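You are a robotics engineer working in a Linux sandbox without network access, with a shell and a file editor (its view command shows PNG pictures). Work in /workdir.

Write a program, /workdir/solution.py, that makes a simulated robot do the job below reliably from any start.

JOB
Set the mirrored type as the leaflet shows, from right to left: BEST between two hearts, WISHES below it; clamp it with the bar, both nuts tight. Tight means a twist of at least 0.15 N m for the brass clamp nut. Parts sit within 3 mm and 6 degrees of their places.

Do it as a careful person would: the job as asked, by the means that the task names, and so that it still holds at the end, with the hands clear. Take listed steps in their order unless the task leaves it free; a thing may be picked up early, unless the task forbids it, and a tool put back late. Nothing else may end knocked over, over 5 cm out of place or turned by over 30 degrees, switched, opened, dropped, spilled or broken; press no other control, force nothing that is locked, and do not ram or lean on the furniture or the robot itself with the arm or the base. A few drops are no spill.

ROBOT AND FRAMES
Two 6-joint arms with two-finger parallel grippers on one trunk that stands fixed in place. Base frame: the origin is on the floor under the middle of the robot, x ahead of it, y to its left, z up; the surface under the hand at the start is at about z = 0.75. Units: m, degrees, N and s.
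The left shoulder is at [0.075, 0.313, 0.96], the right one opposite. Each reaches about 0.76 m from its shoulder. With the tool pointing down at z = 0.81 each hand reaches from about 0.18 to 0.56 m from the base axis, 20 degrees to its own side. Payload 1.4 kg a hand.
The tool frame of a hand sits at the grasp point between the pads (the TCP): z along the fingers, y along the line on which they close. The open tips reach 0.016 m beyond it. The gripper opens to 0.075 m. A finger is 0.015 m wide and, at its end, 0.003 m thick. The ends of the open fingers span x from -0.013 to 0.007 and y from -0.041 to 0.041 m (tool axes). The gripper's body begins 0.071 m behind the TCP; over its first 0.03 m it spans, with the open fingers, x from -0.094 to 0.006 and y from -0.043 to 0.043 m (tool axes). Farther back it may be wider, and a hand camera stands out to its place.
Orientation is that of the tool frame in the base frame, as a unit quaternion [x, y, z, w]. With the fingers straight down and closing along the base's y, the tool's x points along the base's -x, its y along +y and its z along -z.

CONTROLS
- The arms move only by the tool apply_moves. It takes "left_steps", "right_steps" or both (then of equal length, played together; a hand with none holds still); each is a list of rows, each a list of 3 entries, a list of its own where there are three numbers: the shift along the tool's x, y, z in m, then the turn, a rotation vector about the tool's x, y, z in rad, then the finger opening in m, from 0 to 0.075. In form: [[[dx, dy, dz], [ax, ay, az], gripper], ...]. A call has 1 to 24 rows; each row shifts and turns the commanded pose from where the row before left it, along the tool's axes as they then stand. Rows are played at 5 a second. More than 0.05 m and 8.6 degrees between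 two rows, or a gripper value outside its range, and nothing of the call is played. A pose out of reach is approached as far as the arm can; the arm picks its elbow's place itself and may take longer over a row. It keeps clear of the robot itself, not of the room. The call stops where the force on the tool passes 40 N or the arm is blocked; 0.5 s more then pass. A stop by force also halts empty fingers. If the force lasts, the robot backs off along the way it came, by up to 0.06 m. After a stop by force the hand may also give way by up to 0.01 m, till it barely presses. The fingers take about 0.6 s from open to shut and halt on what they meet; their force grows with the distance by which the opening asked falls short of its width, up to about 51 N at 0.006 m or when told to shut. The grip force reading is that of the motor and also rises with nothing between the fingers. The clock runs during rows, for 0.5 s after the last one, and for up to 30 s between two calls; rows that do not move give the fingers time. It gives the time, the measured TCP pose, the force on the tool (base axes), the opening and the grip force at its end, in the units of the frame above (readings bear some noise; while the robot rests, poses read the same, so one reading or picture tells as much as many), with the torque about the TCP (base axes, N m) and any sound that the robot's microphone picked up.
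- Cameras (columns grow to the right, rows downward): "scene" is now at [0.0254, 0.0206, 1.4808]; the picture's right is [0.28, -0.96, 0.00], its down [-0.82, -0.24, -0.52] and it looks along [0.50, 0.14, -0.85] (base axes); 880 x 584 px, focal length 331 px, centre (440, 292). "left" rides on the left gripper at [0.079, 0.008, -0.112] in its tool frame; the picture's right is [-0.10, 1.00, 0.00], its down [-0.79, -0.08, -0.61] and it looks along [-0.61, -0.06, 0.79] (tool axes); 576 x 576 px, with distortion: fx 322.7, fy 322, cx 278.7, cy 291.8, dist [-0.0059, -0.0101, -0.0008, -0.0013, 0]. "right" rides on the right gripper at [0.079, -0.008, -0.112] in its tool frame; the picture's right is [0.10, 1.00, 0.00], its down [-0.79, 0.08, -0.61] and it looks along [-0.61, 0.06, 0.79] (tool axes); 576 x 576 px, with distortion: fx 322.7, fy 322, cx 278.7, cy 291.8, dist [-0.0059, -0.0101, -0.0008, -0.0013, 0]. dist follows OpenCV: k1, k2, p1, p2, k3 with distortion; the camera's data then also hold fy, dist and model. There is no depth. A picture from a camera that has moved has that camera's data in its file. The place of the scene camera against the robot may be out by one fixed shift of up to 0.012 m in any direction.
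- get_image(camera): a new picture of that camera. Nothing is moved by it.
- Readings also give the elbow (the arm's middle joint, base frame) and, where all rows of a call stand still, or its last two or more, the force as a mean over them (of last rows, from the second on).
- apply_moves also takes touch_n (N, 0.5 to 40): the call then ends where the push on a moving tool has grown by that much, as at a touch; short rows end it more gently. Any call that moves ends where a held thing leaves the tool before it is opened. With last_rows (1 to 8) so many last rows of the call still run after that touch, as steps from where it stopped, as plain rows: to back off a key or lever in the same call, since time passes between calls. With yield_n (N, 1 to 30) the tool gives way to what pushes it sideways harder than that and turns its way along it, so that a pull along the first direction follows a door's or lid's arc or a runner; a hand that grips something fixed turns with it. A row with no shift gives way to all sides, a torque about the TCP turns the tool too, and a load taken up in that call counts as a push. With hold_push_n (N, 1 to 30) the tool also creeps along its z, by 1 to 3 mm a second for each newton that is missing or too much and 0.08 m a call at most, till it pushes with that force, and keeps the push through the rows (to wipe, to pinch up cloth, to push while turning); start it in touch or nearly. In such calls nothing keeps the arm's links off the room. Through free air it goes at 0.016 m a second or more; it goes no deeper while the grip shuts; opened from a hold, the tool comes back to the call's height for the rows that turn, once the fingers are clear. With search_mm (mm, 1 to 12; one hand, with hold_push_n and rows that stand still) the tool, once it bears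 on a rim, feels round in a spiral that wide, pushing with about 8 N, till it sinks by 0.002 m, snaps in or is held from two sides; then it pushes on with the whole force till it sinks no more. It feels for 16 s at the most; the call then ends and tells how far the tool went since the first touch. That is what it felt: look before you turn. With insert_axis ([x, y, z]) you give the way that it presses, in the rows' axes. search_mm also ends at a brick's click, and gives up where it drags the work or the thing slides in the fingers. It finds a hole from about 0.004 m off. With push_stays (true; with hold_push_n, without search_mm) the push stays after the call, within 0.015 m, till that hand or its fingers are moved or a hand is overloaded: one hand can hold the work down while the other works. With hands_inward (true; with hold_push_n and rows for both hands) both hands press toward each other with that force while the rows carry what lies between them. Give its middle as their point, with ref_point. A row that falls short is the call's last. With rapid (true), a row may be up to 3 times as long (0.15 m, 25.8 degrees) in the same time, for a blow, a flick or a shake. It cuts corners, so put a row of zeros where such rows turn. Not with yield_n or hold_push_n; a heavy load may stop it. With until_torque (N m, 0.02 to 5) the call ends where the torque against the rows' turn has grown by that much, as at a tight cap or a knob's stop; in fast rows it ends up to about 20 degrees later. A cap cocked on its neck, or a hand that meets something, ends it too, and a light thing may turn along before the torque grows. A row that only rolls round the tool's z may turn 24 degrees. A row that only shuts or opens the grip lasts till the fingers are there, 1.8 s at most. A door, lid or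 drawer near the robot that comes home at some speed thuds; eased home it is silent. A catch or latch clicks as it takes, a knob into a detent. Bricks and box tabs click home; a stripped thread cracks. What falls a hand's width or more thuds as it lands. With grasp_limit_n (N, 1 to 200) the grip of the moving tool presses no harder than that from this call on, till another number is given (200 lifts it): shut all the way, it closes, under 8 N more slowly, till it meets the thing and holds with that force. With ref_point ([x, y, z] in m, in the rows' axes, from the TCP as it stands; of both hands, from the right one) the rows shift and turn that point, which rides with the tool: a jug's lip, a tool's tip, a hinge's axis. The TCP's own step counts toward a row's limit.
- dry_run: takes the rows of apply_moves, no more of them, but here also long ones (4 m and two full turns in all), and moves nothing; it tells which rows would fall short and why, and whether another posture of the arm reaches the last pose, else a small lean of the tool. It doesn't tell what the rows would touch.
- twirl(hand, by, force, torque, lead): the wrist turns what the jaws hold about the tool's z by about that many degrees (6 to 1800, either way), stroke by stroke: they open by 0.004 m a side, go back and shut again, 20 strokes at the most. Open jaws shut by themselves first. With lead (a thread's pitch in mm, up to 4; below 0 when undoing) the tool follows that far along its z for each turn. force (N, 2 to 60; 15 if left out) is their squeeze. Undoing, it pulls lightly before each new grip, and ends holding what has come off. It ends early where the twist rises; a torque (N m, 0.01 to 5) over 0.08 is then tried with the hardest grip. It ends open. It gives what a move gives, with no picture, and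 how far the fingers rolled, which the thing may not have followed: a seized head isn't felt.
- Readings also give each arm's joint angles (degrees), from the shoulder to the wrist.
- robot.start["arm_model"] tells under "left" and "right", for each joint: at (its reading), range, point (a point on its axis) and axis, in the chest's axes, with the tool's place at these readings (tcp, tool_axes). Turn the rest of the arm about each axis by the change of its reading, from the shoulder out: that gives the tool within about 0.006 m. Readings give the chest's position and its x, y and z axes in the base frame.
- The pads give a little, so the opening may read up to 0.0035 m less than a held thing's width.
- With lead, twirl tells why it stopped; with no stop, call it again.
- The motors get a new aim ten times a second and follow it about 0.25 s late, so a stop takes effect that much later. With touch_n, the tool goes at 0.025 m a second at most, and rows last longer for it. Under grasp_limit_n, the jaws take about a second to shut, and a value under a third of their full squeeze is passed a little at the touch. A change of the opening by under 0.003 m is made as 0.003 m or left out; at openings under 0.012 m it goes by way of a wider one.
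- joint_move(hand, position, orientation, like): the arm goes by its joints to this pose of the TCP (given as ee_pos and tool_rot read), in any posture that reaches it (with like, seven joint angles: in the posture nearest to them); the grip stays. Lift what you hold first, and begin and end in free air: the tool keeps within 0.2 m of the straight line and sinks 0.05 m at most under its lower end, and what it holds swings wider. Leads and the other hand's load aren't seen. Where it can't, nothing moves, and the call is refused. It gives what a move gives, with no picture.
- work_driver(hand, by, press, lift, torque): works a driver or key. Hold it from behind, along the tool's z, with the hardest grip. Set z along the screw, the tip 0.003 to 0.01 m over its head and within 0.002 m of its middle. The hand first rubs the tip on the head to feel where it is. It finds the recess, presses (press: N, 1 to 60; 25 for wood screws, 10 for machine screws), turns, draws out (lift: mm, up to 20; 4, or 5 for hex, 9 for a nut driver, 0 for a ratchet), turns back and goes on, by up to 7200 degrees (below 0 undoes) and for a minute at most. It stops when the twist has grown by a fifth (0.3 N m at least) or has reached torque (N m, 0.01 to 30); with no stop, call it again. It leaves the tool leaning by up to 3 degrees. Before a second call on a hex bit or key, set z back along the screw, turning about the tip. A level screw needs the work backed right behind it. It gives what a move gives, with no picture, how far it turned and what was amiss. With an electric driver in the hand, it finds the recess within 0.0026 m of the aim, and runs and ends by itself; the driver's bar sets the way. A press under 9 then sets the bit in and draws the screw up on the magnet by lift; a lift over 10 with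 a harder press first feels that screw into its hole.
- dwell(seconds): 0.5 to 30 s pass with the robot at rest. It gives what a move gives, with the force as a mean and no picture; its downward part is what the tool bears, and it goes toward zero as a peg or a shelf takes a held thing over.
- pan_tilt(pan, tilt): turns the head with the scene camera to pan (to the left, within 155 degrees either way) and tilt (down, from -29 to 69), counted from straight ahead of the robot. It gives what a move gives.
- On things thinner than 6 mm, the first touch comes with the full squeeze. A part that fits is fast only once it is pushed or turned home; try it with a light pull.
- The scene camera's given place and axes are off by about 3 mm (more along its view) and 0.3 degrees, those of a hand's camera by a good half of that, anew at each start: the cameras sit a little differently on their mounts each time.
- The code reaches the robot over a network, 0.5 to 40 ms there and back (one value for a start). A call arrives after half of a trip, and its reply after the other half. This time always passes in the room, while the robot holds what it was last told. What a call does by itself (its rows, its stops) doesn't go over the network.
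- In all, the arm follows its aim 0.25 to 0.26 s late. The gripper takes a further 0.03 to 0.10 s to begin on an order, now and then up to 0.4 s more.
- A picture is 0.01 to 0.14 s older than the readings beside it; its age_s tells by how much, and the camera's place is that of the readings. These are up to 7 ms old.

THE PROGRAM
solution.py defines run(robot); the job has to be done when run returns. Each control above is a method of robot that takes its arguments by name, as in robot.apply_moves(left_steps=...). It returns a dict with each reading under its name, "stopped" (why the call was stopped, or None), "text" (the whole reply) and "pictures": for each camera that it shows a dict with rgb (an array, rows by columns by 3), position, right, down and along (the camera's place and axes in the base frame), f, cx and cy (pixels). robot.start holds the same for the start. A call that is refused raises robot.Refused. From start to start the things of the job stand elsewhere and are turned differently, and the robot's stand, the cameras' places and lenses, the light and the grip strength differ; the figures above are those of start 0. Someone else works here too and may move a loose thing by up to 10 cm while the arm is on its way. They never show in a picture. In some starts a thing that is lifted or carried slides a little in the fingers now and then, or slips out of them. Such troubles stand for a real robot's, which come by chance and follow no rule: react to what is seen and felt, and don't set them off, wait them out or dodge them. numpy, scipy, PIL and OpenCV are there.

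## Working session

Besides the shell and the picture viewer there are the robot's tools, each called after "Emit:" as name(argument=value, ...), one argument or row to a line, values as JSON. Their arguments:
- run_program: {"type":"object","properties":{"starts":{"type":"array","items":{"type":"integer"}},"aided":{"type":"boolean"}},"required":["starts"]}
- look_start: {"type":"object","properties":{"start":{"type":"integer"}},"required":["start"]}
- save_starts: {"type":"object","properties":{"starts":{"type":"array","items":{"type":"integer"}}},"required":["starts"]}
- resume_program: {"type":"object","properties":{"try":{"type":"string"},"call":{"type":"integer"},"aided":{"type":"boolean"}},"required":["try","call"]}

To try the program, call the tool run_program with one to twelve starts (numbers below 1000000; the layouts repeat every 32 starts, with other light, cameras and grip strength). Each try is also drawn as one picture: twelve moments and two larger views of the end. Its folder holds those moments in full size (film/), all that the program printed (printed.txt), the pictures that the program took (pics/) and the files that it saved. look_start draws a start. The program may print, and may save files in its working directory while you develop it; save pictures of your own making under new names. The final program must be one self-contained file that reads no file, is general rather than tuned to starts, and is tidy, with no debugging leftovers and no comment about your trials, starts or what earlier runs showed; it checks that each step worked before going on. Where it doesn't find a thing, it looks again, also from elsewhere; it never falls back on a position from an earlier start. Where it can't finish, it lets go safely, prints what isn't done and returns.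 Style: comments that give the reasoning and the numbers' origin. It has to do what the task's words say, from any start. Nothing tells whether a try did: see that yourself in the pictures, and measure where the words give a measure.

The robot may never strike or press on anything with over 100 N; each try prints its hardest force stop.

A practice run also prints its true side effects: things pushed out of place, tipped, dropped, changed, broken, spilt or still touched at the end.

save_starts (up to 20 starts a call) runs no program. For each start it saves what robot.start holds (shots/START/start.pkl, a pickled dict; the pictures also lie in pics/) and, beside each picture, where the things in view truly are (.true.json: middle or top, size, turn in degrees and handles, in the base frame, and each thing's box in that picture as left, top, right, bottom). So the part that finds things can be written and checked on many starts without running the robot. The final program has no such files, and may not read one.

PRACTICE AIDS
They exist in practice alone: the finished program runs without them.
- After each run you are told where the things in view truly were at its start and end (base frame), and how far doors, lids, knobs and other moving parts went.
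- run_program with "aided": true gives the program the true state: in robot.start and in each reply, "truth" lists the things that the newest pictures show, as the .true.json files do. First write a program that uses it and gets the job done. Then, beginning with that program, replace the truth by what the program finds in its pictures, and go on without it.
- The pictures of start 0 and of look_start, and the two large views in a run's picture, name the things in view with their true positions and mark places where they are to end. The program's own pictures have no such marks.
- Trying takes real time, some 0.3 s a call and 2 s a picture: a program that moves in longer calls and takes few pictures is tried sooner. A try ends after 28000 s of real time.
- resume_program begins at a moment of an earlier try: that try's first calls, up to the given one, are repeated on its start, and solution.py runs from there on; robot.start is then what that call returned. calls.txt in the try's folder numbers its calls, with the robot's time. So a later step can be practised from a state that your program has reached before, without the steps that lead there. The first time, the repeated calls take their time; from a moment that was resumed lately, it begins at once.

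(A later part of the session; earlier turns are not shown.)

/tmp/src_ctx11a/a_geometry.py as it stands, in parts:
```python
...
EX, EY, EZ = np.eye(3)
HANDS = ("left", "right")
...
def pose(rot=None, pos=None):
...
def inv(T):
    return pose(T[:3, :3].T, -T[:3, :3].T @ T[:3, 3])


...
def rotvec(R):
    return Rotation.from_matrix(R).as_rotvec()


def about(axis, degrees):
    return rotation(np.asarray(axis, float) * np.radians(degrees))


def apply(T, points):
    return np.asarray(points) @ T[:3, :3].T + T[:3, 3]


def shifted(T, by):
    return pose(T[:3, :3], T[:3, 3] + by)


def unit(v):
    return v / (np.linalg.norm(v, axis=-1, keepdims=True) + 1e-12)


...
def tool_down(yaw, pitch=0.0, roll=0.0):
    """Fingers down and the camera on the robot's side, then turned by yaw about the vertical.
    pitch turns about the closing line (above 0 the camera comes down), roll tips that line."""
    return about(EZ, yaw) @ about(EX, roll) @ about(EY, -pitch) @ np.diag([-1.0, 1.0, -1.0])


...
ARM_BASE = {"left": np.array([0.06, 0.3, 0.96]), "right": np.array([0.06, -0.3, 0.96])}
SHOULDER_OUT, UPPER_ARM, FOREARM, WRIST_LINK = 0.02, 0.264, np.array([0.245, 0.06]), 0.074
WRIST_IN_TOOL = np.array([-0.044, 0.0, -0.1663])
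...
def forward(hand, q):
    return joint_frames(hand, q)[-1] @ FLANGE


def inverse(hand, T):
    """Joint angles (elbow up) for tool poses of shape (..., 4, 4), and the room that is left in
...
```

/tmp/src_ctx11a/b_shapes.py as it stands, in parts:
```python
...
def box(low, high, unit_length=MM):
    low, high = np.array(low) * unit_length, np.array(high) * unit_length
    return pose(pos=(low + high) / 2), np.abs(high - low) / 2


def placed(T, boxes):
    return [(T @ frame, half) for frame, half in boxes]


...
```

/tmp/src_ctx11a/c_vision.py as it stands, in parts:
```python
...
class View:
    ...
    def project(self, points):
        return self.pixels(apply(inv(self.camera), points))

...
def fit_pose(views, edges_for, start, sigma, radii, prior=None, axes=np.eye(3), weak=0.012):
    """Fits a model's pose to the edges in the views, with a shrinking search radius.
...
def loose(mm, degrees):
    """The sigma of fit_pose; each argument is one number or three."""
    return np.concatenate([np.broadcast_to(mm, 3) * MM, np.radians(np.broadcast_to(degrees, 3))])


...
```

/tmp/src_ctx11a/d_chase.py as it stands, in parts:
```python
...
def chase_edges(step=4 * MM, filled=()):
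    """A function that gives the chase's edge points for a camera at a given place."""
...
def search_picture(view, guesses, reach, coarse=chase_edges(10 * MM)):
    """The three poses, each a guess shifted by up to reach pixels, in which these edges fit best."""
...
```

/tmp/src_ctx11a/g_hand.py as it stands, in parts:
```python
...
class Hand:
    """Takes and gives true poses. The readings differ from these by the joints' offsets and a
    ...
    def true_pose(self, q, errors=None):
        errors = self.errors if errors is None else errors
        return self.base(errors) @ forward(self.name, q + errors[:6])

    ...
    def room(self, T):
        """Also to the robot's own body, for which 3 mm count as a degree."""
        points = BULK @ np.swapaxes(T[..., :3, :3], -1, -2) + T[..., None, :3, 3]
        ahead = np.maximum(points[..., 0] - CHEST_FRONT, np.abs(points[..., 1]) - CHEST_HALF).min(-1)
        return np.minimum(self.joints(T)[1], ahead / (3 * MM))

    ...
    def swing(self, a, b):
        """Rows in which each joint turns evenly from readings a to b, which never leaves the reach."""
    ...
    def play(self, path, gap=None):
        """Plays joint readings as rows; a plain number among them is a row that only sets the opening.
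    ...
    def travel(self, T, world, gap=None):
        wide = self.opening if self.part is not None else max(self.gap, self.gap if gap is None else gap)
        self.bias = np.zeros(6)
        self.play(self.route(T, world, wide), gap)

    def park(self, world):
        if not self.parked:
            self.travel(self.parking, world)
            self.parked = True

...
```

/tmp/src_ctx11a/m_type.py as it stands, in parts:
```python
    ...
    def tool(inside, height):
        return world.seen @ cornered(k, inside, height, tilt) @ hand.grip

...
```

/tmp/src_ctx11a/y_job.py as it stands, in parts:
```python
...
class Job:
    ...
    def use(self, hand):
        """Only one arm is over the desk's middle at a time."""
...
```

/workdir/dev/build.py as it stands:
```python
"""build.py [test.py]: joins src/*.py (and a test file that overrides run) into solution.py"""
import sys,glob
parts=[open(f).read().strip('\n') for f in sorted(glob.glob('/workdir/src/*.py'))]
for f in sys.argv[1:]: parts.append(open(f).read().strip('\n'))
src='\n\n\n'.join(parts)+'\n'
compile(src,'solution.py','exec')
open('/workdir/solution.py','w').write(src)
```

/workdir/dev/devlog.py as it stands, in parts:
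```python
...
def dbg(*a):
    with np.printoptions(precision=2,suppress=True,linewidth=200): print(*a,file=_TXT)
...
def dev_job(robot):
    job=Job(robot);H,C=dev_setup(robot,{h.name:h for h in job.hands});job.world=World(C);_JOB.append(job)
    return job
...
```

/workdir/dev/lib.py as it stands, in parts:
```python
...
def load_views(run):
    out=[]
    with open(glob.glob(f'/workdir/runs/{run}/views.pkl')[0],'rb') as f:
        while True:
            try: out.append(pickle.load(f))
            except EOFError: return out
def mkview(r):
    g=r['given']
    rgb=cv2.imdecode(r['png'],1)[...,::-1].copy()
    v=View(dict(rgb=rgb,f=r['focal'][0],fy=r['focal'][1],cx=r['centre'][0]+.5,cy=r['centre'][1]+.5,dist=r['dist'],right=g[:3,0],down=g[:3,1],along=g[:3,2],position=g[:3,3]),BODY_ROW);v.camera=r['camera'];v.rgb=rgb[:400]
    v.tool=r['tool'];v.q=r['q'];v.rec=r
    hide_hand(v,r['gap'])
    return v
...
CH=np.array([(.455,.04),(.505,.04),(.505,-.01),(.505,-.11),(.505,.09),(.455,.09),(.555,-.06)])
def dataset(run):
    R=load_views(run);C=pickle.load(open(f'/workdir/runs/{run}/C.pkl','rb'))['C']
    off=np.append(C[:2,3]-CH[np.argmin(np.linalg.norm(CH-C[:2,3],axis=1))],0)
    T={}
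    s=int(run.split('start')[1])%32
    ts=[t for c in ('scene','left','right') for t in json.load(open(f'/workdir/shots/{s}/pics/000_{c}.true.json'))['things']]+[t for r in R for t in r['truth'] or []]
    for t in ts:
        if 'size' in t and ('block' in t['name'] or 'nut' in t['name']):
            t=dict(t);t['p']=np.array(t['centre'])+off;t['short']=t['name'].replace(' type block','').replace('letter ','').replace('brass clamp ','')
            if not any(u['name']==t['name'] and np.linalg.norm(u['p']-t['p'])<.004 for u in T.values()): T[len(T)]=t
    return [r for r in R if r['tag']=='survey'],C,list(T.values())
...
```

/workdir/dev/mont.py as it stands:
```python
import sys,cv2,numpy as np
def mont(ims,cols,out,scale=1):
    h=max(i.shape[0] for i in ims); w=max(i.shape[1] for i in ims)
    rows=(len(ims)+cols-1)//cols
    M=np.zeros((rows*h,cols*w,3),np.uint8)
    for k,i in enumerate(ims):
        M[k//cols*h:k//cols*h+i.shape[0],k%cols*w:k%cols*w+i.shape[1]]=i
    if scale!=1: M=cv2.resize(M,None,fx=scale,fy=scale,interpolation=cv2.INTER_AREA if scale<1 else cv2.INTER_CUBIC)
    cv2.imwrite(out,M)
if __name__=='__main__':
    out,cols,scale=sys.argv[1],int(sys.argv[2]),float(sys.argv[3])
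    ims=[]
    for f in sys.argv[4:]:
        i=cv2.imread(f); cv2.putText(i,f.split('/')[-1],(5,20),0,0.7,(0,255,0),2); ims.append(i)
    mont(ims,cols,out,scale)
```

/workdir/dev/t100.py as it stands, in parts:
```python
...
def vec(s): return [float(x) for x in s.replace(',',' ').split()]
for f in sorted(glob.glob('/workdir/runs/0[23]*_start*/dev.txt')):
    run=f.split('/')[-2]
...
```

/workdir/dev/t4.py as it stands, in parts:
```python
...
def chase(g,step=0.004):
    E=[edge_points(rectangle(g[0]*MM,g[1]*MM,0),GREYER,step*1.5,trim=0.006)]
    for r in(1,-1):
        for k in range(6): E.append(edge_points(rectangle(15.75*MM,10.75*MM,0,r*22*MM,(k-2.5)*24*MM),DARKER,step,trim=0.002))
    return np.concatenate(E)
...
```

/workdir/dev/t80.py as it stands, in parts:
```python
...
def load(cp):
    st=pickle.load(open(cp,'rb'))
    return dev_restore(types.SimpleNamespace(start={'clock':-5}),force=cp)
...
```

View /tmp/a.png

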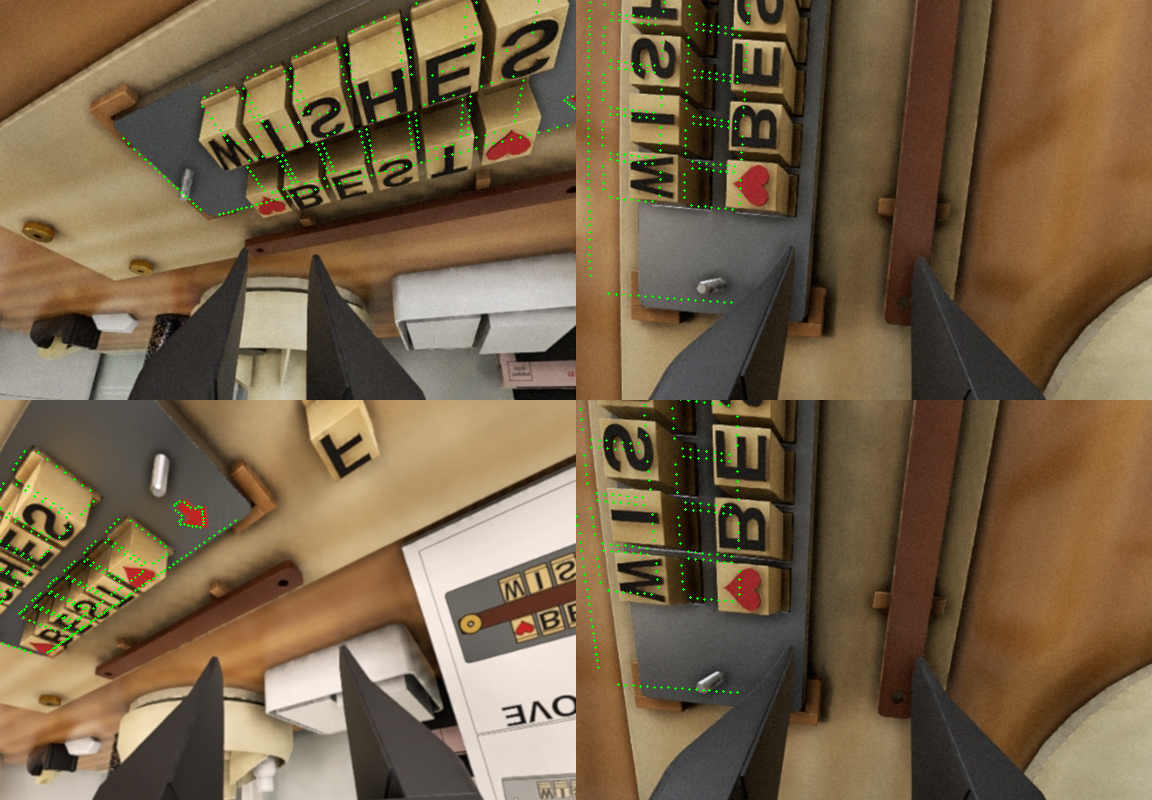

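```bash
cd /workdir && cat > dev/x_stretch.py <<'E'
def run(robot):
    job=dev_job(robot);W=job.world;h=job.hands[1];job.use(h);h.tag='x'
    W.unseen=placed(W.chase,[box((-250,-420,-50),(190,420,22))])
    def look():
        view=h.look();chase=W.chase
        guesses=[chase@pose(about(EZ,turn),[0,0,dz]) for turn in (-3,0,3) for dz in (-0.015,0,0.015)]
        fits=[fit_pose([view],chase_edges(),T,loose(30,10),(8,6,4,3,2,2)) for T in search_picture(view,guesses,110)]
        seen,share,count=max(fits,key=lambda f:f[1])
        true=chase@inv(seen)@view.tool
        dbg(np.degrees(h.q),np.array(h.reply['right_joint angles']),'room %.1f'%h.room(h.pose),'err',(true-view.tool)[:3,3]*1000,np.degrees(rotvec(true[:3,:3]@view.tool[:3,:3].T)),'%.2f'%share,count,h.reply['right_ft_force'])
    for q2o,q6 in ((-3,-86),(-8,-40)):
        first=True
        for q3 in (60,45,38,33,30,27,24,27,30,33,38,45):
            q2=75.3+q2o-(q3-26.6)*.55
            q=np.radians([5,q2,q3,176-q2-q3+(10 if q6>-50 else 0),30,q6])
            if first: h.travel(h.true_pose(q),W);first=False
            else: h.play(h.swing(h.q,q))
            look()
        h.park(W)
E
python3 dev/build.py dev/devlog.py dev/x_stretch.py
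```

```text
(no output)
```

Emit:
run_program(
  starts=[54],
  aided=true,
)

```text
start 54: the program crashed; ended at 15 s after 19 calls; force stops 1, the hardest at 40 N; side effects: none; picture: runs/034_start54/film.png
truly, at the start (base frame, m): heart type block middle [0.49, 0.243, 0.76], turned -6.0 degrees; letter b type block middle [0.456, -0.456, 0.769], turned 161.0 degrees; letter e type block middle [0.599, 0.18, 0.774], turned -90.0 degrees; letter s type block middle [0.586, -0.283, 0.774], turned 111.0 degrees; letter t type block middle [0.487, 0.119, 0.774], turned 46.0 degrees; heart type block middle [0.549, -0.475, 0.76], turned 73.0 degrees; letter w type block middle [0.454, 0.246, 0.76], turned 123.0 degrees; letter i type block middle [0.536, -0.314, 0.774], turned -44.0 degrees; letter s type block middle [0.359, -0.29, 0.765], turned 127.0 degrees; letter h type block middle [0.46, -0.273, 0.774], turned -42.0 degrees; letter e type block middle [0.554, 0.137, 0.774], turned -144.0 degrees; letter s type block middle [0.564, 0.218, 0.774], turned 82.0 degrees; clamp bar middle [0.601, -0.11, 0.771], turned -90.0 degrees; brass clamp nut middle [0.518, -0.403, 0.764], turned 67.0 degrees; brass clamp nut middle [0.605, -0.367, 0.764], turned 23.0 degrees; desk top left drawer middle [0.462, 0.439, 0.636], slid to 0.0 (shut 0.0, open 0.33)
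truly, at the end (base frame, m): heart type block middle [0.49, 0.243, 0.76], turned -6.0 degrees; letter b type block middle [0.456, -0.456, 0.769], turned 161.0 degrees; letter e type block middle [0.599, 0.18, 0.774], turned -90.0 degrees; letter s type block middle [0.586, -0.283, 0.774], turned 111.0 degrees; letter t type block middle [0.487, 0.119, 0.774], turned 46.0 degrees; letter w type block middle [0.454, 0.246, 0.76], turned 123.0 degrees; letter i type block middle [0.536, -0.314, 0.774], turned -44.0 degrees; letter s type block middle [0.359, -0.29, 0.765], turned 127.0 degrees; letter h type block middle [0.46, -0.273, 0.774], turned -42.0 degrees; letter e type block middle [0.554, 0.137, 0.774], turned -144.0 degrees; letter s type block middle [0.564, 0.218, 0.774], turned 82.0 degrees; clamp bar middle [0.601, -0.11, 0.771], turned -90.0 degrees; brass clamp nut middle [0.518, -0.403, 0.764], turned 67.0 degrees; brass clamp nut middle [0.605, -0.367, 0.764], turned 23.0 degrees; wood type board middle [0.535, -0.11, 0.758], turned -90.0 degrees; steel type chase middle [0.505, -0.11, 0.775], turned -90.0 degrees
truly, parts that move: desk top left drawer slides from 0 (shut) to 330 (open) mm: 0 at the start, 0 to 0 on the way, 0 at the end
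Traceback (most recent call last):
  File "solution.py", line 2652, in run
    else: h.play(h.swing(h.q,q))
          ~~~~~~^^^^^^^^^^^^^^^^
  File "solution.py", line 2589, in _logged_play
    r=_play(self,*a,**k)
  File "solution.py", line 887, in play
    raise Failure(f"the {self.name} hand was stopped: {why or 'a pose was out of its reach'}")
<run_path>.Failure: the right hand was stopped: stopped in row 1 (right hand): the force on the tool passed its limit at 40 N (the readings are from after the stop); the commanded pose is now the measured one
```

```bash
cd /workdir && cat runs/034_start54/dev.txt | cut -c1-300; cat runs/034_start54/calls.txt | cut -c1-200 | tail -8
```

```text
[  4.87  53.65  60.23  61.55  29.65 -85.92] [ 4.9 53.8  0.  60.1 61.7 60.3 85.9] room 22.4 err [ 1.1  -1.33 -1.01] [-0.21  1.05 -0.03] 0.84 379 [4.5, 0.1, 0.4]
[  4.9   62.21  45.32  68.51  29.74 -85.79] [ 4.9 62.1  0.  45.5 68.4 60.3 85.9] room 15.5 err [-2.99 -1.5  -3.75] [-0.28  1.17 -0.16] 0.99 315 [-8.1, -1.2, 0.0]
[  4.83  66.03  38.08  71.64  29.91 -85.71] [ 4.8 65.9  0.  38.3 71.5 60.2 85.8] room 12.1 err [-5.97 -1.23 -4.86] [-0.35  0.98 -0.22] 0.99 312 [-8.9, 0.2, -1.2]
[  4.63  68.13  34.17  73.39  29.82 -85.79] [ 4.6 68.2  0.  34.  73.5 60.2 85.8] room 8.6 err [-7.36 -0.37 -2.34] [-0.28  0.41 -0.13] 0.99 313 [-8.6, 0.6, -0.9]
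[  4.86  70.2   30.56  74.86  29.81 -85.87] [ 4.9 70.1  0.  30.7 74.7 60.2 85.9] room 5.9 err [-11.37  -1.73  -5.37] [-0.4   0.76 -0.25] 0.99 307 [-7.8, 0.3, -0.5]
[  4.82  71.34  28.44  73.19  29.85 -85.76] [ 4.8 71.4  0.  28.3 73.2 60.2 85.8] room 4.5 err [-13.86  -1.89  -5.66] [-0.35  0.31 -0.29] 0.99 303 [-8.0, -0.9, -0.3]
[  4.87  73.39  29.12  70.68  29.75 -85.84] [ 4.9 73.2  0.  29.4 70.5 60.2 85.8] room 4.9 err [-20.36 -26.11 -14.18] [-0.65  2.15 -0.23] 0.88 286 [-28.5, 0.1, -5.2]
   STOP stopped in row 1 (right hand): the force on the tool passed its limit at 40 N (the readings are from after the stop); the commanded pose is now the measured one [-0.04, 0.02, 0.01] 
12 10.8 s apply_moves
13 10.9 s get_image
14 11.9 s apply_moves
15 11.9 s get_image
16 12.9 s apply_moves
17 13.0 s get_image
18 13.9 s apply_moves
19 14.7 s joint_move
```

```bash
cd /workdir && ls runs/034_start54 runs/034_start54/film && cd dev && python3 show.py 034_start54 0,2,4,5,6 raw
```

```text
runs/034_start54:
C.pkl
calls.txt
dev.txt
film
film.png
moves.pkl
pics
printed.txt
solution.py
views.pkl

runs/034_start54/film:
00_0s.png
01_0s.png
02_6s.png
03_6s.png
04_6s.png
05_6s.png
06_12s.png
07_12s.png
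08_12s.png
09_12s.png
10_15s.png
11_15s.png
```

View /workdir/runs/034_start54/film.png

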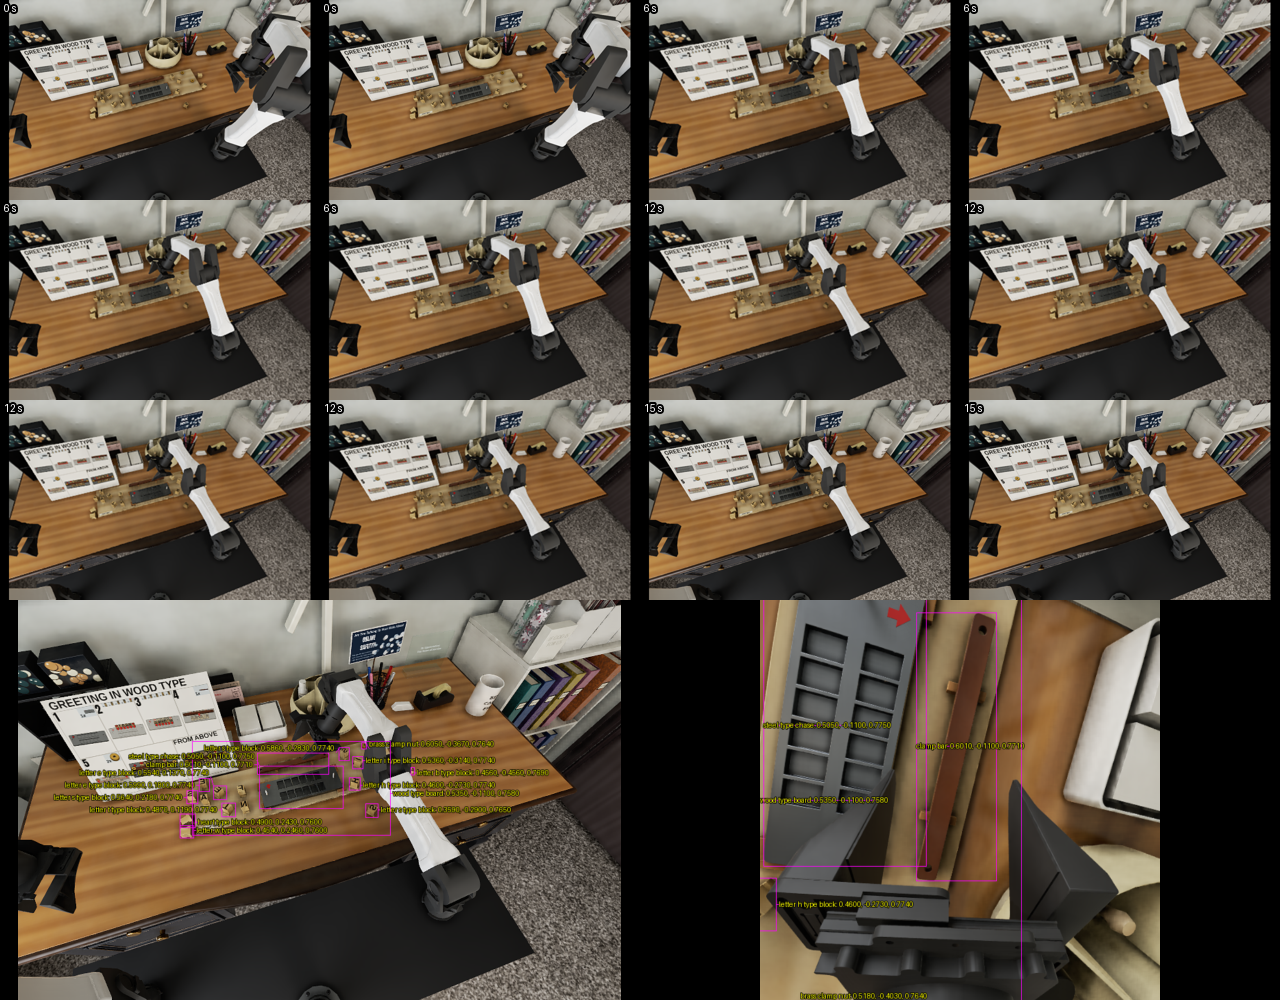

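```bash
cd /workdir/dev && cat > t102.py <<'E'
from lib import *
def span(name,T):
    R=T[:3,:3];w=T[:3,3]+R@WRIST_IN_TOOL-ARM_BASE[name];q1=np.arctan2(w[1],w[0]);out=np.array([np.cos(q1),np.sin(q1),0]);z=R[:,2]
    sl=np.arctan2(-z@out,-z[2]);r=np.hypot(*w[:2])+WRIST_LINK*np.sin(sl)-SHOULDER_OUT;h=w[2]+WRIST_LINK*np.cos(sl)
    return np.hypot(r,h)*1000,unit(out*r+EZ*h)
rows=[]
for d in sorted(glob.glob('/workdir/runs/0[23]*_start*')):
    run=d.split('/')[-1]
    if int(run[:3]) not in (28,29,32,33): continue
    try: C=pickle.load(open(d+'/C.pkl','rb'))['C']
    except: continue
    R=[]
    with open(d+'/views.pkl','rb') as f:
        while True:
            try: r=pickle.load(f);r.pop('png');R.append(r)
            except EOFError: break
    off=np.append(C[:2,3]-CH[np.argmin(np.linalg.norm(CH-C[:2,3],axis=1))],0)
    E={r['hand']:r['errors'] for r in R}
    print(run,'off',off[:2]*1000,*[(h[0],(E[h][6:9]-off)*1000,np.degrees(E[h][1:4]).round(1)) for h in HANDS if h in E])
    for a,b in zip(R,R[1:]):
        if 'seen' in a and 'seen' in b and not np.allclose(a['seen'],b['seen']) and a['tag'] not in('survey',):
            s,u=span(a['hand'],shifted(a['tool'],-off));s2,_=span(a['hand'],forward(a['hand'],a['q']));s3,_=span(a['hand'],a['tool'])
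            rows.append((run,a['hand'],a['tag'],s,s2,s3,(b['seen']-C)[:3,3]@u*1000))
pickle.dump(rows,open('/tmp/spans.pkl','wb'))
A=np.array([r[3:] for r in rows])
for k,n in enumerate(('true','read','mine')):
    print(n)
    for lo,hi in zip((300,440,470,485,492,497,502,506,510,514,518),(440,470,485,492,497,502,506,510,514,518,560)):
        m=(A[:,k]>=lo)&(A[:,k]<hi)
        if m.any(): print('  ',lo,hi,m.sum(),np.percentile(A[m,3],[5,50,95]).round(1))
E
python3 t102.py | sed 's/array//g'
```

```text
028_start10 off [-0.32  2.04] ('l', ([-10.99,   0.29,   4.53]), ([ 0.3,  0.7, -3.2])) ('r', ([-5.4 , -0.05,  1.05]), ([ 0.3,  0.3, -1.7]))
028_start11 off [ 4.66 -6.2 ] ('l', ([3.86, 0.33, 5.71]), ([1. , 0.7, 0.1])) ('r', ([10.39,  0.29, -2.4 ]), ([ 0.6, -0.1,  2.9]))
028_start12 off [6.16 0.58] ('l', ([13.66, -1.08, -0.96]), ([0.3, 0.7, 2.6])) ('r', ([-7.3 , -2.25,  1.14]), ([-0.2,  0.5, -2.1]))
028_start13 off [1.57 1.33] ('l', ([5.83, 3.97, 3.67]), ([0.6, 0.8, 0.3])) ('r', ([12.72, -0.11, -0.93]), ([0.1, 0.2, 3.1]))
028_start14 off [ 2.22 -8.01] ('l', ([ 1.19, -6.76,  5.96]), ([ 0.1,  0.7, -0.2])) ('r', ([-4.16, -2.06,  2.61]), ([ 0.2,  0.4, -1.1]))
028_start18 off [ 3.04 -7.13] ('l', ([ 0.62, -0.07,  3.21]), ([ 0.4,  0.3, -0.3])) ('r', ([ 0.21, -5.01,  1.78]), ([0.4, 0.2, 0. ]))
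028_start2 off [ 1.66 -2.78] ('l', ([7.15, 0.88, 3.59]), ([0.1, 0.7, 0.8])) ('r', ([-9.44,  6.46,  4.05]), ([ 0.6,  0.1, -1.9]))
028_start22 off [-3.6  -4.16] ('l', ([-1.  , -3.6 ,  5.76]), ([0.1, 0.7, 0.2])) ('r', ([17.74, -3.81,  1.28]), ([0. , 0.7, 3.3]))
028_start24 off [-4.89 -3.66] ('l', ([12.92,  1.56,  1.25]), ([0.6, 0.4, 2.8])) ('r', ([ 1.37,  1.65, -0.13]), ([ 0.7,  0.7, -0.5]))
028_start4 off [ 6.64 -4.27] ('l', ([13.91, -0.5 ,  2.11]), ([0.4, 0.1, 3.4])) ('r', ([-19.32,   4.81,   5.24]), ([-0.2,  0.3, -4.6]))
028_start5 off [ 4.7  -5.14] ('l', ([-2.02, -0.09,  5.28]), ([ 0.2,  0.8, -1.2])) ('r', ([ 6.81, -8.27, -0.92]), ([0.3, 0.1, 1.6]))
028_start8 off [-1.59 -3.56] ('l', ([-9.78,  1.73,  3.98]), ([ 0.4,  0.5, -2.7])) ('r', ([-0.48, -0.86,  2.61]), ([0.4, 0.3, 0.1]))
029_start15 off [3.8 0.5] ('l', ([10.93,  2.53,  3.61]), ([0.3, 0.3, 1.9])) ('r', ([-4.25,  0.25,  5.49]), ([ 0.3,  0.5, -1. ]))
029_start16 off [4.9  1.72] ('l', ([ 6.43, -0.34,  4.4 ]), ([0.4, 0.4, 1.1])) ('r', ([-4.35, -2.7 ,  0.75]), ([ 0.7,  0. , -1.2]))
029_start17 off [-1.1   1.48] ('l', ([2.77, 3.48, 2.22]), ([0.3, 0.1, 0.1])) ('r', ([-2.05, -5.66,  0.57]), ([ 0.5,  0.3, -1.1]))
029_start18 off [ 3.04 -7.13] ('l', ([ 0.62, -0.07,  3.21]), ([ 0.4,  0.3, -0.3])) ('r', ([ 0.21, -5.01,  1.78]), ([0.4, 0.2, 0. ]))
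029_start19 off [ 3.65 -6.41] ('l', ([14.72,  4.61,  2.81]), ([0.2, 0.9, 2.4])) ('r', ([-12.65,   4.75,   2.35]), ([-0.5,  0.8, -2.6]))
029_start22 off [-3.6  -4.16] ('l', ([-1.  , -3.6 ,  5.76]), ([0.1, 0.7, 0.2])) ('r', ([17.74, -3.81,  1.28]), ([0. , 0.7, 3.3]))
029_start4 off [ 6.64 -4.27] ('l', ([13.91, -0.5 ,  2.11]), ([0.4, 0.1, 3.4])) ('r', ([-19.32,   4.81,   5.24]), ([-0.2,  0.3, -4.6]))
029_start5 off [ 4.7  -5.14] ('l', ([-2.02, -0.09,  5.28]), ([ 0.2,  0.8, -1.2])) ('r', ([ 6.81, -8.27, -0.92]), ([0.3, 0.1, 1.6]))
029_start6 off [ 2.61 -1.75] ('l', ([13.12,  3.78,  1.29]), ([-0. ,  0.7,  2.1])) ('r', ([-14.48,   6.55,   4.93]), ([ 0.3,  0.3, -2.5]))
029_start8 off [-1.59 -3.56] ('l', ([-9.78,  1.73,  3.98]), ([ 0.4,  0.5, -2.7])) ('r', ([-0.48, -0.86,  2.61]), ([0.4, 0.3, 0.1]))
032_start18 off [ 3.04 -7.13] ('l', ([ 0.62, -0.07,  3.21]), ([ 0.4,  0.3, -0.3])) ('r', ([ 0.21, -5.01,  1.78]), ([0.4, 0.2, 0. ]))
032_start20 off [5.98 4.67] ('l', ([-7.16,  2.45,  3.81]), ([ 0.3,  0. , -1.9])) ('r', ([-0.13, -6.24,  0.86]), ([-0.4,  0.2, -0.1]))
032_start21 off [ 3.37 -3.7 ] ('l', ([0.73, 3.38, 5.85]), ([ 0.1,  1.1, -0.9])) ('r', ([-1.13,  3.24,  3.65]), ([-0.1,  0.5, -0.2]))
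032_start23 off [5.27 2.32] ('l', ([-2.97, -0.73,  5.24]), ([ 0.3,  1.2, -2.4])) ('r', ([27.15, -3.91, -3.06]), ([-0.4,  0.4,  7.2]))
032_start25 off [-8.44  8.23] ('l', ([-6.53,  4.34,  4.19]), ([ 0.6,  0.4, -1.9])) ('r', ([12.29, -4.73, -0.07]), ([-0.1,  0.5,  1.8]))
032_start26 off [ 4.01 -3.36] ('l', ([16.45, -0.18,  5.56]), ([0. , 1.4, 2.1])) ('r', ([-2.1 ,  2.43, -1.51]), ([-0.3,  0.6, -0.3]))
032_start27 off [ 7.74 -1.87] ('l', ([16.08, -5.03,  1.14]), ([-0.4,  1.1,  2.8])) ('r', ([ 7.49, -4.67,  1.04]), ([0.3, 0.8, 0.9]))
032_start28 off [-6.2   4.01] ('l', ([-15.92,  -2.36,   3.24]), ([ 0.2,  0.5, -3.9])) ('r', ([5.26, 0.85, 1.12]), ([0.1, 0.5, 0. ]))
032_start29 off [-4.46  0.65] ('l', ([ 3.46, -0.39,  2.38]), ([-0.2,  0.5,  0.1])) ('r', ([-5.96, -0.66,  3.25]), ([ 0.6,  0.1, -1.7]))
032_start31 off [0.13 5.34] ('l', ([13.23,  2.06, -0.09]), ([0.5, 0.2, 2.8])) ('r', ([-9.73,  1.26,  3.9 ]), ([ 0. , -0.3, -1.8]))
033_start18 off [ 3.04 -7.13] ('l', ([ 0.62, -0.07,  3.21]), ([ 0.4,  0.3, -0.3])) ('r', ([ 0.21, -5.01,  1.78]), ([0.4, 0.2, 0. ]))
033_start30 off [3.44 7.04] ('l', ([-4.76,  3.7 ,  2.53]), ([-0.2,  1. , -3. ])) ('r', ([-3.52, -2.42,  1.24]), ([ 0.2, -0.1, -0.4]))
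033_start35 off [ 7.12 -6.06] ('l', ([-11.96,  -0.04,   3.31]), ([ 0.5, -0. , -2.8])) ('r', ([-8.81,  0.65,  3.49]), ([ 0.2,  0.2, -2.2]))
033_start36 off [2.7  2.48] ('l', ([14.62, -1.79,  0.08]), ([0.5, 0.1, 3.5])) ('r', ([-14.1 ,  -0.18,   0.6 ]), ([-0.5,  0.3, -4.2]))
033_start41 off [5.58 4.03] ('l', ([ 1.11, -2.77,  5.37]), ([0.6, 0.1, 0.4])) ('r', ([ 1.97, -4.78,  1.99]), ([-0.1,  0.5, -0. ]))
033_start42 off [-0.16  2.6 ] ('l', ([-9.18, -1.53,  1.72]), ([ 0.1,  0.9, -3.1])) ('r', ([-4.97, -1.64,  1.53]), ([ 0.4,  0. , -1.4]))
033_start48 off [-13.97  -1.51] ('l', ([5.54, 0.4 , 2.13]), ([0.4, 0.3, 1.3])) ('r', ([-3.13, -1.09,  3.9 ]), ([ 0.1,  0.4, -1.5]))
033_start50 off [-8.    3.78] ('l', ([0.38, 1.6 , 4.69]), ([-0.1,  0.5, -0.6])) ('r', ([ 2.57, -1.66,  2.89]), ([ 0.1,  0.9, -0.3]))
033_start54 off [-1.84 -4.6 ] ('l', ([ 2.64, -2.38,  3.72]), ([0.7, 0.7, 0.2])) ('r', ([16.95, -2.27, -4.17]), ([-0.1,  0.5,  4. ]))
033_start56 off [-3.66  1.44] ('l', ([14.21,  3.22,  2.43]), ([0.5, 0.4, 2.7])) ('r', ([ 1.09, -0.51,  1.21]), ([ 0.6,  0.4, -0.4]))
true
   300 440 849 [-2.7 -0.6  1.1]
   440 470 338 [-2.3 -0.7  1. ]
   470 485 340 [-1.8 -0.3  1.4]
   485 492 168 [-1.8  0.1  1.6]
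   492 497 91 [-2.4  0.1  2. ]
   497 502 59 [-1.7  0.3  1.9]
   502 506 35 [-2.2  0.6  2. ]
   506 510 13 [-2.2  0.9  2.7]
   510 514 5 [-1.6  0.7  3.1]
   518 560 2 [3.9 5.3 6.7]
read
   300 440 877 [-2.5 -0.6  1. ]
   440 470 302 [-2.5 -0.9  0.9]
   470 485 337 [-1.8 -0.2  1.2]
   485 492 190 [-1.4  0.1  1.8]
   492 497 103 [-2.5 -0.1  1.9]
   497 502 49 [-1.9  0.3  2.7]
   502 506 28 [-2.1  0.3  1.5]
   506 510 11 [-2.3 -0.   4.5]
   510 514 1 [0.7 0.7 0.7]
   514 518 1 [-2.1 -2.1 -2.1]
mine
   300 440 835 [-2.5 -0.6  1.1]
   440 470 331 [-2.5 -0.7  1. ]
   470 485 334 [-2.  -0.2  1.5]
   485 492 184 [-1.7  0.1  1.6]
   492 497 87 [-2.3 -0.   2.1]
   497 502 65 [-2.   0.1  1.5]
   502 506 29 [-1.   0.3  2.6]
   506 510 22 [-2.4  0.6  1.5]
   510 514 8 [-1.4  0.4  1.1]
   514 518 1 [3.3 3.3 3.3]
   518 560 4 [-1.4  3.2  6.4]
```

```bash
cd /workdir/dev && cat > t103.py <<'E'
from lib import *
import types
D=[]
for f in glob.glob('cache/*.pkl'):
    C,st=pickle.load(open(f,'rb'))
    off=np.append(C[:2,3]-CH[np.argmin(np.linalg.norm(CH-C[:2,3],axis=1))],0)
    for n in HANDS:
        h=Hand.__new__(Hand);h.name=n;h.errors=st[n][0];h.side=1 if n=='left' else -1
        D.append((h,off))
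print(len(D))
for x,y,z,yaw,pitch in [(.27,.44,.93,-20,0),(.3,.3,.9,0,0),(.45,.3,.85,0,0),(.45,.15,.85,0,0),(.45,.15,.85,-20,0),(.25,.46,1,0,0),(.45,.3,.85,0,20),(.45,.2,.85,-15,20)]:
    E=[]
    for h,off in D:
        T=pose(tool_down(yaw*h.side,pitch),[x,y*h.side,z]);q=inverse(h.name,T)[0]
        E.append((h.true_pose(q)-T)[:3,3]-off)
    E=np.array(E)*1000
    print((x,y,z,yaw,pitch),E.mean(0),E.std(0),'both',((E[::2]+E[1::2])/2).std(0),np.abs(((E[::2]+E[1::2])/2)-E.mean(0)).max(0))
E
python3 t103.py
```

```text
80
(0.27, 0.44, 0.93, -20, 0) [ 0.27 -0.89  2.24] [2.59 4.39 1.72] both [1.38 3.32 0.99] [3.18 8.19 2.54]
(0.3, 0.3, 0.9, 0, 0) [-0.52 -0.27  1.71] [1.67 1.55 1.37] both [1.1  1.21 0.77] [2.44 2.91 1.44]
(0.45, 0.3, 0.85, 0, 0) [-0.3  -0.38  2.06] [1.72 1.32 1.29] both [1.11 0.82 0.68] [2.51 1.73 1.24]
(0.45, 0.15, 0.85, 0, 0) [-0.27  0.07  0.81] [1.35 3.54 1.13] both [0.94 2.57 0.63] [1.93 6.57 1.52]
(0.45, 0.15, 0.85, -20, 0) [-0.23  0.13  0.75] [1.53 3.81 1.19] both [1.05 2.79 0.65] [2.28 7.21 1.72]
(0.25, 0.46, 1, 0, 0) [ 0.77 -0.99  2.32] [3.11 5.43 1.72] both [1.61 4.13 1.02] [3.53 9.9  2.6 ]
(0.45, 0.3, 0.85, 0, 20) [-0.73 -0.37  1.6 ] [1.73 1.31 3.32] both [1.18 0.82 1.99] [2.75 1.73 4.37]
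(0.45, 0.2, 0.85, -15, 20) [-0.79  0.01  0.75] [1.54 2.91 3.17] both [1.09 2.03 1.91] [2.27 5.19 4.1 ]
```

```bash
cd /workdir; grep -h -B3 "FAIL.*slipped\|FAIL.*left the tool" runs/028*/dev.txt runs/029*/dev.txt runs/03[23]*/dev.txt | grep -v "^   chase\|STOP" | cut -c1-170 | grep -v "^   reached" | head -90
```

```text
## nut right cost 3.49 at [  93. -294.   -6.] up [0. 0. 1.] z [-0.34  0.   -0.94] w 24.0 ('stop', array([-150.,    0.]), array([-0.17, -0.04,  0.98])) t=973
   FAIL: the right hand was stopped: stopped in row 3 (right hand): the held thing left the tool; the commanded pose is now the measured one
--
   took 0.84 [-1.58 -0.58 -1.29] 0.1 0.021
   FAIL: the right hand was stopped: stopped in row 2 (right hand): the held thing left the tool; the commanded pose is now the measured one
--
   took 0.83 [ 0.19  0.84 -0.7 ] 0.3 0.0211
   FAIL: the left hand was stopped: stopped in row 17 (left hand): the held thing left the tool; the commanded pose is now the measured one
--
   took 0.74 [-1.39  1.03 -1.32] 0.1 0.0211
   FAIL: the left hand was stopped: stopped in row 1 (left hand): the held thing left the tool; the commanded pose is now the measured one
--
   stroke 5 18.09 149.6 [-1.05  1.74 18.82] dq6 0.03 M 0.1 59.9 0.0221  None
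   FAIL: the right hand was stopped: stopped in row 7 (right hand): the held thing left the tool; the commanded pose is now the measured one
--
   stroke 4 18.30 149.0 [ 0.5 -1.9 14.7] dq6 0.45 M 0.04 59.0 0.022  None
   FAIL: the left hand was stopped: stopped in row 14 (left hand): the held thing left the tool; the commanded pose is now the measured one
--
   stroke 4 16.22 149.1 [ 0.1  -2.39 15.05] dq6 0.57 M 0.04 58.8 0.022  None
   FAIL: the left hand was stopped: stopped in row 13 (left hand): the held thing left the tool; the commanded pose is now the measured one
--
## turn 1 left 150 [ 0.09  0.15 -0.98] [-1.22 -2.11 13.79] t=1241
   FAIL: the left hand was stopped: stopped in row 13 (left hand): the held thing left the tool; the commanded pose is now the measured one
--
   stroke 0 20.18 149.0 [ 0.46 -5.14 15.43] dq6 0.73 M 0.09 53.0 0.0229  None
   FAIL: the left hand was stopped: stopped in row 14 (left hand): the held thing left the tool; the commanded pose is now the measured one
--
## turn 1 left 150 [ 0.09  0.15 -0.98] [-1.22 -2.11 13.79] t=1058
   FAIL: the left hand was stopped: stopped in row 13 (left hand): the held thing left the tool; the commanded pose is now the measured one
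--
   stroke 5 17.67 149.1 [-0.2  -4.06 15.73] dq6 0.70 M 0.11 52.9 0.0221  None
   FAIL: the left hand was stopped: stopped in row 14 (left hand): the held thing left the tool; the commanded pose is now the measured one
--
   stroke 1 16.84 149.3 [-0.57 -3.04 14.9 ] dq6 0.66 M 0.04 52.3 0.0227  None
   stroke 2 16.42 149.5 [-0.75 -4.17 14.45] dq6 0.46 M 0.13 52.6 0.0227  None
   FAIL: the left hand was stopped: stopped in row 14 (left hand): the held thing left the tool; the commanded pose is now the measured one
--
   took 0.79 [ 0.71 -0.8   0.52] 0.3 0.0189
   FAIL: the right hand was stopped: stopped in row 2 (right hand): the held thing left the tool; the commanded pose is now the measured one
--
## T block left cost 2.02 at [ 97. 236.   3.] up [-0. -0.  1.] z [ 0.34  0.   -0.94] w 22.0 home t=316
   FAIL: the left hand was stopped: stopped in row 3 (left hand): the held thing left the tool; the commanded pose is now the measured one
--
   stroke 0 14.31 26.0 [ 2.45 -0.7  14.7 ] dq6 3.57 M 0.58 58.6 0.0221  None
   stroke 0 14.27 40.5 [ 5.64 -2.38 15.34] dq6 1.45 M 0.13 59.0 0.0218  None
   FAIL: the left hand was stopped: stopped in row 1 (left hand): the held thing left the tool; the commanded pose is now the measured one
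--
   stroke 0 14.27 40.4 [ 4.88 -2.5  15.37] dq6 1.35 M 0.15 59.0 0.0221  None
   stroke 0 14.24 51.3 [ 7.38 -4.68 15.62] dq6 2.38 M 0.23 59.4 0.0218  None
   FAIL: the left hand was stopped: stopped in row 2 (left hand): the held thing left the tool; the commanded pose is now the measured one
--
   stroke 0 14.27 39.7 [ 4.07 -1.52 14.73] dq6 1.88 M 0.15 59.3 0.0221  None
   stroke 0 14.24 51.1 [ 6.92 -4.12 15.37] dq6 2.52 M 0.42 58.7 0.0218  None
   FAIL: the left hand was stopped: stopped in row 2 (left hand): the held thing left the tool; the commanded pose is now the measured one
--
   stroke 0 14.27 40.0 [ 4.87 -2.04 15.52] dq6 1.84 M 0.09 59.4 0.0221  None
   stroke 0 14.24 51.5 [ 6.33 -3.66 15.78] dq6 2.39 M 0.37 58.7 0.0214  None
   FAIL: the left hand was stopped: stopped in row 2 (left hand): the held thing left the tool; the commanded pose is now the measured one
--
   took 0.85 [1.32 0.   1.83] 0.2 0.0197
   FAIL: the right hand was stopped: stopped in row 1 (right hand): the held thing left the tool; the commanded pose is now the measured one
--
   took 0.90 [ 0.97 -0.52 -2.45] 0.1 0.0187
   FAIL: the left hand was stopped: stopped in row 4 (left hand): the held thing left the tool; the commanded pose is now the measured one
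```

```bash
cd /workdir && grep -n "CHECKPOINT type" runs/033_start56/dev.txt; sed -n '/CHECKPOINT type/,$p' runs/033_start56/dev.txt | grep -v "^   chase" | cut -c1-220 | head -40; grep -h "FAIL\|changed" runs/03[23]*/dev.txt | sed 's/the [A-Za-z]* block/the block/; s/(the readings.*//; s/row [0-9]*/row N/; s/left hand/hand/g; s/right hand/hand/g' | sort | uniq -c | sort -rn
```

```text
226:CHECKPOINT type t=721.1
CHECKPOINT type t=721.1
## bar left cost 1.55 at [97. 91.  0.] up [0. 0. 1.] z [ 0.34 -0.   -0.94] w 19.2 home t=721
   reached [-0.18  0.08  0.79]
   took 0.90 [ 0.97 -0.52 -2.45] 0.1 0.0187
   STOP stopped in row 4 (left hand): the held thing left the tool; the commanded pose is now the measured one [0.07, 0.06, -0.02] 
   FAIL: the left hand was stopped: stopped in row 4 (left hand): the held thing left the tool; the commanded pose is now the measured one
   misses 0:0.8 1:0.3 2:0.2 3:0.3 4:0.3 5:0.4 6:0.3 7:0.6 8:0.2 9:0.3 10:0.2 11:0.3
   found []
   bar 0.59 [ 63.39 100.17  -7.88] [-0.03  1.   -0.  ] [-0.  0.  1.]
   FAIL: the bar is out of reach
   misses 0:0.7 1:0.2 2:0.3 3:0.3 4:0.3 5:0.4 6:0.3 7:0.6 8:0.2 9:0.3 10:0.2 11:0.3
   found []
   bar 0.61 [ 62.56 100.43  -0.16] [-0.03  1.    0.  ] [-0. -0.  1.]
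   FAIL: the bar is out of reach
   misses 0:0.8 1:0.3 2:0.2 3:0.3 4:0.3 5:0.4 6:0.3 7:0.6 8:0.3 9:0.3 10:0.3 11:0.3
   found [('block', '0.56', [44, -65])]
   bar 0.67 [62.22 97.77 -3.13] [-0.04  1.    0.01] [ 0.07 -0.01  1.  ]
   FAIL: the bar is out of reach
   bar 0.63 [61.29 97.88 -3.66] [-0.04  1.    0.01] [-0.1  -0.01  0.99]
   FAIL: the bar is out of reach
   bar 0.63 [63.3  97.86 -0.18] [-0.03  1.    0.  ] [-0. -0.  1.]
   FAIL: the bar is out of reach
   bar 0.69 [62.05 97.66 -2.56] [-0.04  1.    0.01] [ 0.11 -0.01  0.99]
   FAIL: the bar is out of reach
   bar 0.74 [61.68 97.68 -1.32] [-0.04  1.    0.02] [ 0.25 -0.01  0.97]
   FAIL: the bar is out of reach
   bar 0.60 [66.35 99.28 -8.1 ] [-0.03  1.    0.  ] [-0. -0.  1.]
>> Not done: laying the bar, tightening the nuts (the bar is out of reach).
     41    changed: the block lies otherwise than it seemed
     19    FAIL: the block isn't where it should be
      8    FAIL: the bar isn't where it should be
      7    FAIL: the hand was stopped: stopped in row N (hand): the held thing left the tool; the commanded pose is now the measured one
      7    FAIL: the bar is out of reach
      4    FAIL: there is no place to put the nut down
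      3    FAIL: the nut isn't where it should be
      2    FAIL: the nut didn't go onto its stud
      2    FAIL: the hand was stopped: a pose was out of its reach
      2    FAIL: the fingers didn't close on the nut
      2    FAIL: something was in the way of the block
      1    changed: the bar lies otherwise than it seemed
      1    FAIL: the nut is out of reach
      1    FAIL: the block didn't go into its pocket
```

```bash
cd /workdir/dev && cat > t104.py <<'E'
from lib import *
ims=[]
for run in ('033_start36','033_start18','029_start19','028_start2'):
    R=load_views(run);n=0;row=[];seen=set()
    for i,r in enumerate(R):
        if r['tag']!='take': continue
        for kind,T,g in r['parts']:
            if kind!='Nut' or r['grip'] is not None: continue
            v=mkview(r);loc=apply(inv(v.camera),T[:3,3]);px=v.project(T[:3,3])
            if 0.05<loc[2]<0.19 and 40<px[0]<530 and 40<px[1]<350:
                C=pickle.load(open(f'/workdir/runs/{run}/C.pkl','rb'))['C']
                tr=[t for t in r['truth'] if 'nut' in t['name'] and np.linalg.norm(np.array(t['centre'])-T[:3,3])<.025]
                if not tr: continue
                key=(tr[0]['tilt'],tuple(np.round(tr[0]['centre'],2)))
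                if key in seen: continue
                seen.add(key)
                x,y=np.rint(px).astype(int);im=cv2.resize(v.rgb[y-40:y+40,x-40:x+40,::-1],None,fx=3,fy=3,interpolation=cv2.INTER_CUBIC)
                cv2.putText(im,'%s %d t%d'%(run[-2:],i,tr[0]['tilt']),(3,14),0,.5,(0,255,255),1);ims.append(im)
ims=ims[:20]
while len(ims)%5: ims.append(0*ims[0])
cv2.imwrite('/tmp/a.png',np.vstack([np.hstack(ims[k:k+5]) for k in range(0,len(ims),5)]))
E
python3 t104.py; grep -A1 "^## nut" ../runs/029_start19/dev.txt ../runs/028_start2/dev.txt ../runs/027_start2/dev.txt | grep nut | cut -c1-230
```

```text
../runs/029_start19/dev.txt:## nut right cost 2.80 at [-127. -271.  -16.] up [ 0. -0.  1.] z [-0.17  0.   -0.98] w 24.0 home t=718
../runs/029_start19/dev.txt:## nut right cost 4.05 at [  70. -341.   -9.] up [ 0.  1. -0.] z [-0.48 -0.26 -0.84] w 24.0 ('stop', array([-180.,  -60.]), array([-0.13,  0.48,  0.87])) t=887
../runs/029_start19/dev.txt-   changed: the nut lies otherwise than it seemed
../runs/029_start19/dev.txt:## nut right cost 4.26 at [  73. -336.   -9.] up [0. 1. 0.] z [-0.33 -0.26 -0.91] w 24.0 ('stop', array([-180.,  -60.]), array([-0.17,  0.62,  0.77])) t=889
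../runs/029_start19/dev.txt:## nut left cost 2.62 at [-180.  -58.  -16.] up [0. 0. 1.] z [-0.17  0.   -0.98] w 24.0 home t=906
../runs/028_start2/dev.txt:## nut right cost 3.15 at [ -37. -228.   -9.] up [0.   0.13 0.99] z [-0.3   0.   -0.95] w 24.0 home t=850
../runs/028_start2/dev.txt:## nut right cost 2.67 at [-149.   -3.  -16.] up [ 0. -0.  1.] z [-0.17 -0.   -0.98] w 24.0 home t=1003
../runs/028_start2/dev.txt:## nut left cost 3.23 at [ -79. -161.  -12.] up [ 0.  1. -0.] z [-0.77  0.   -0.64] w 24.0 ('stop', array([-180.,   60.]), array([ 0.  ,  0.34, -0.94])) t=1173
../runs/028_start2/dev.txt:## nut left cost 2.12 at [-181.   57.  -16.] up [ 0.  0. -1.] z [-0.  0. -1.] w 24.0 home t=1199
```

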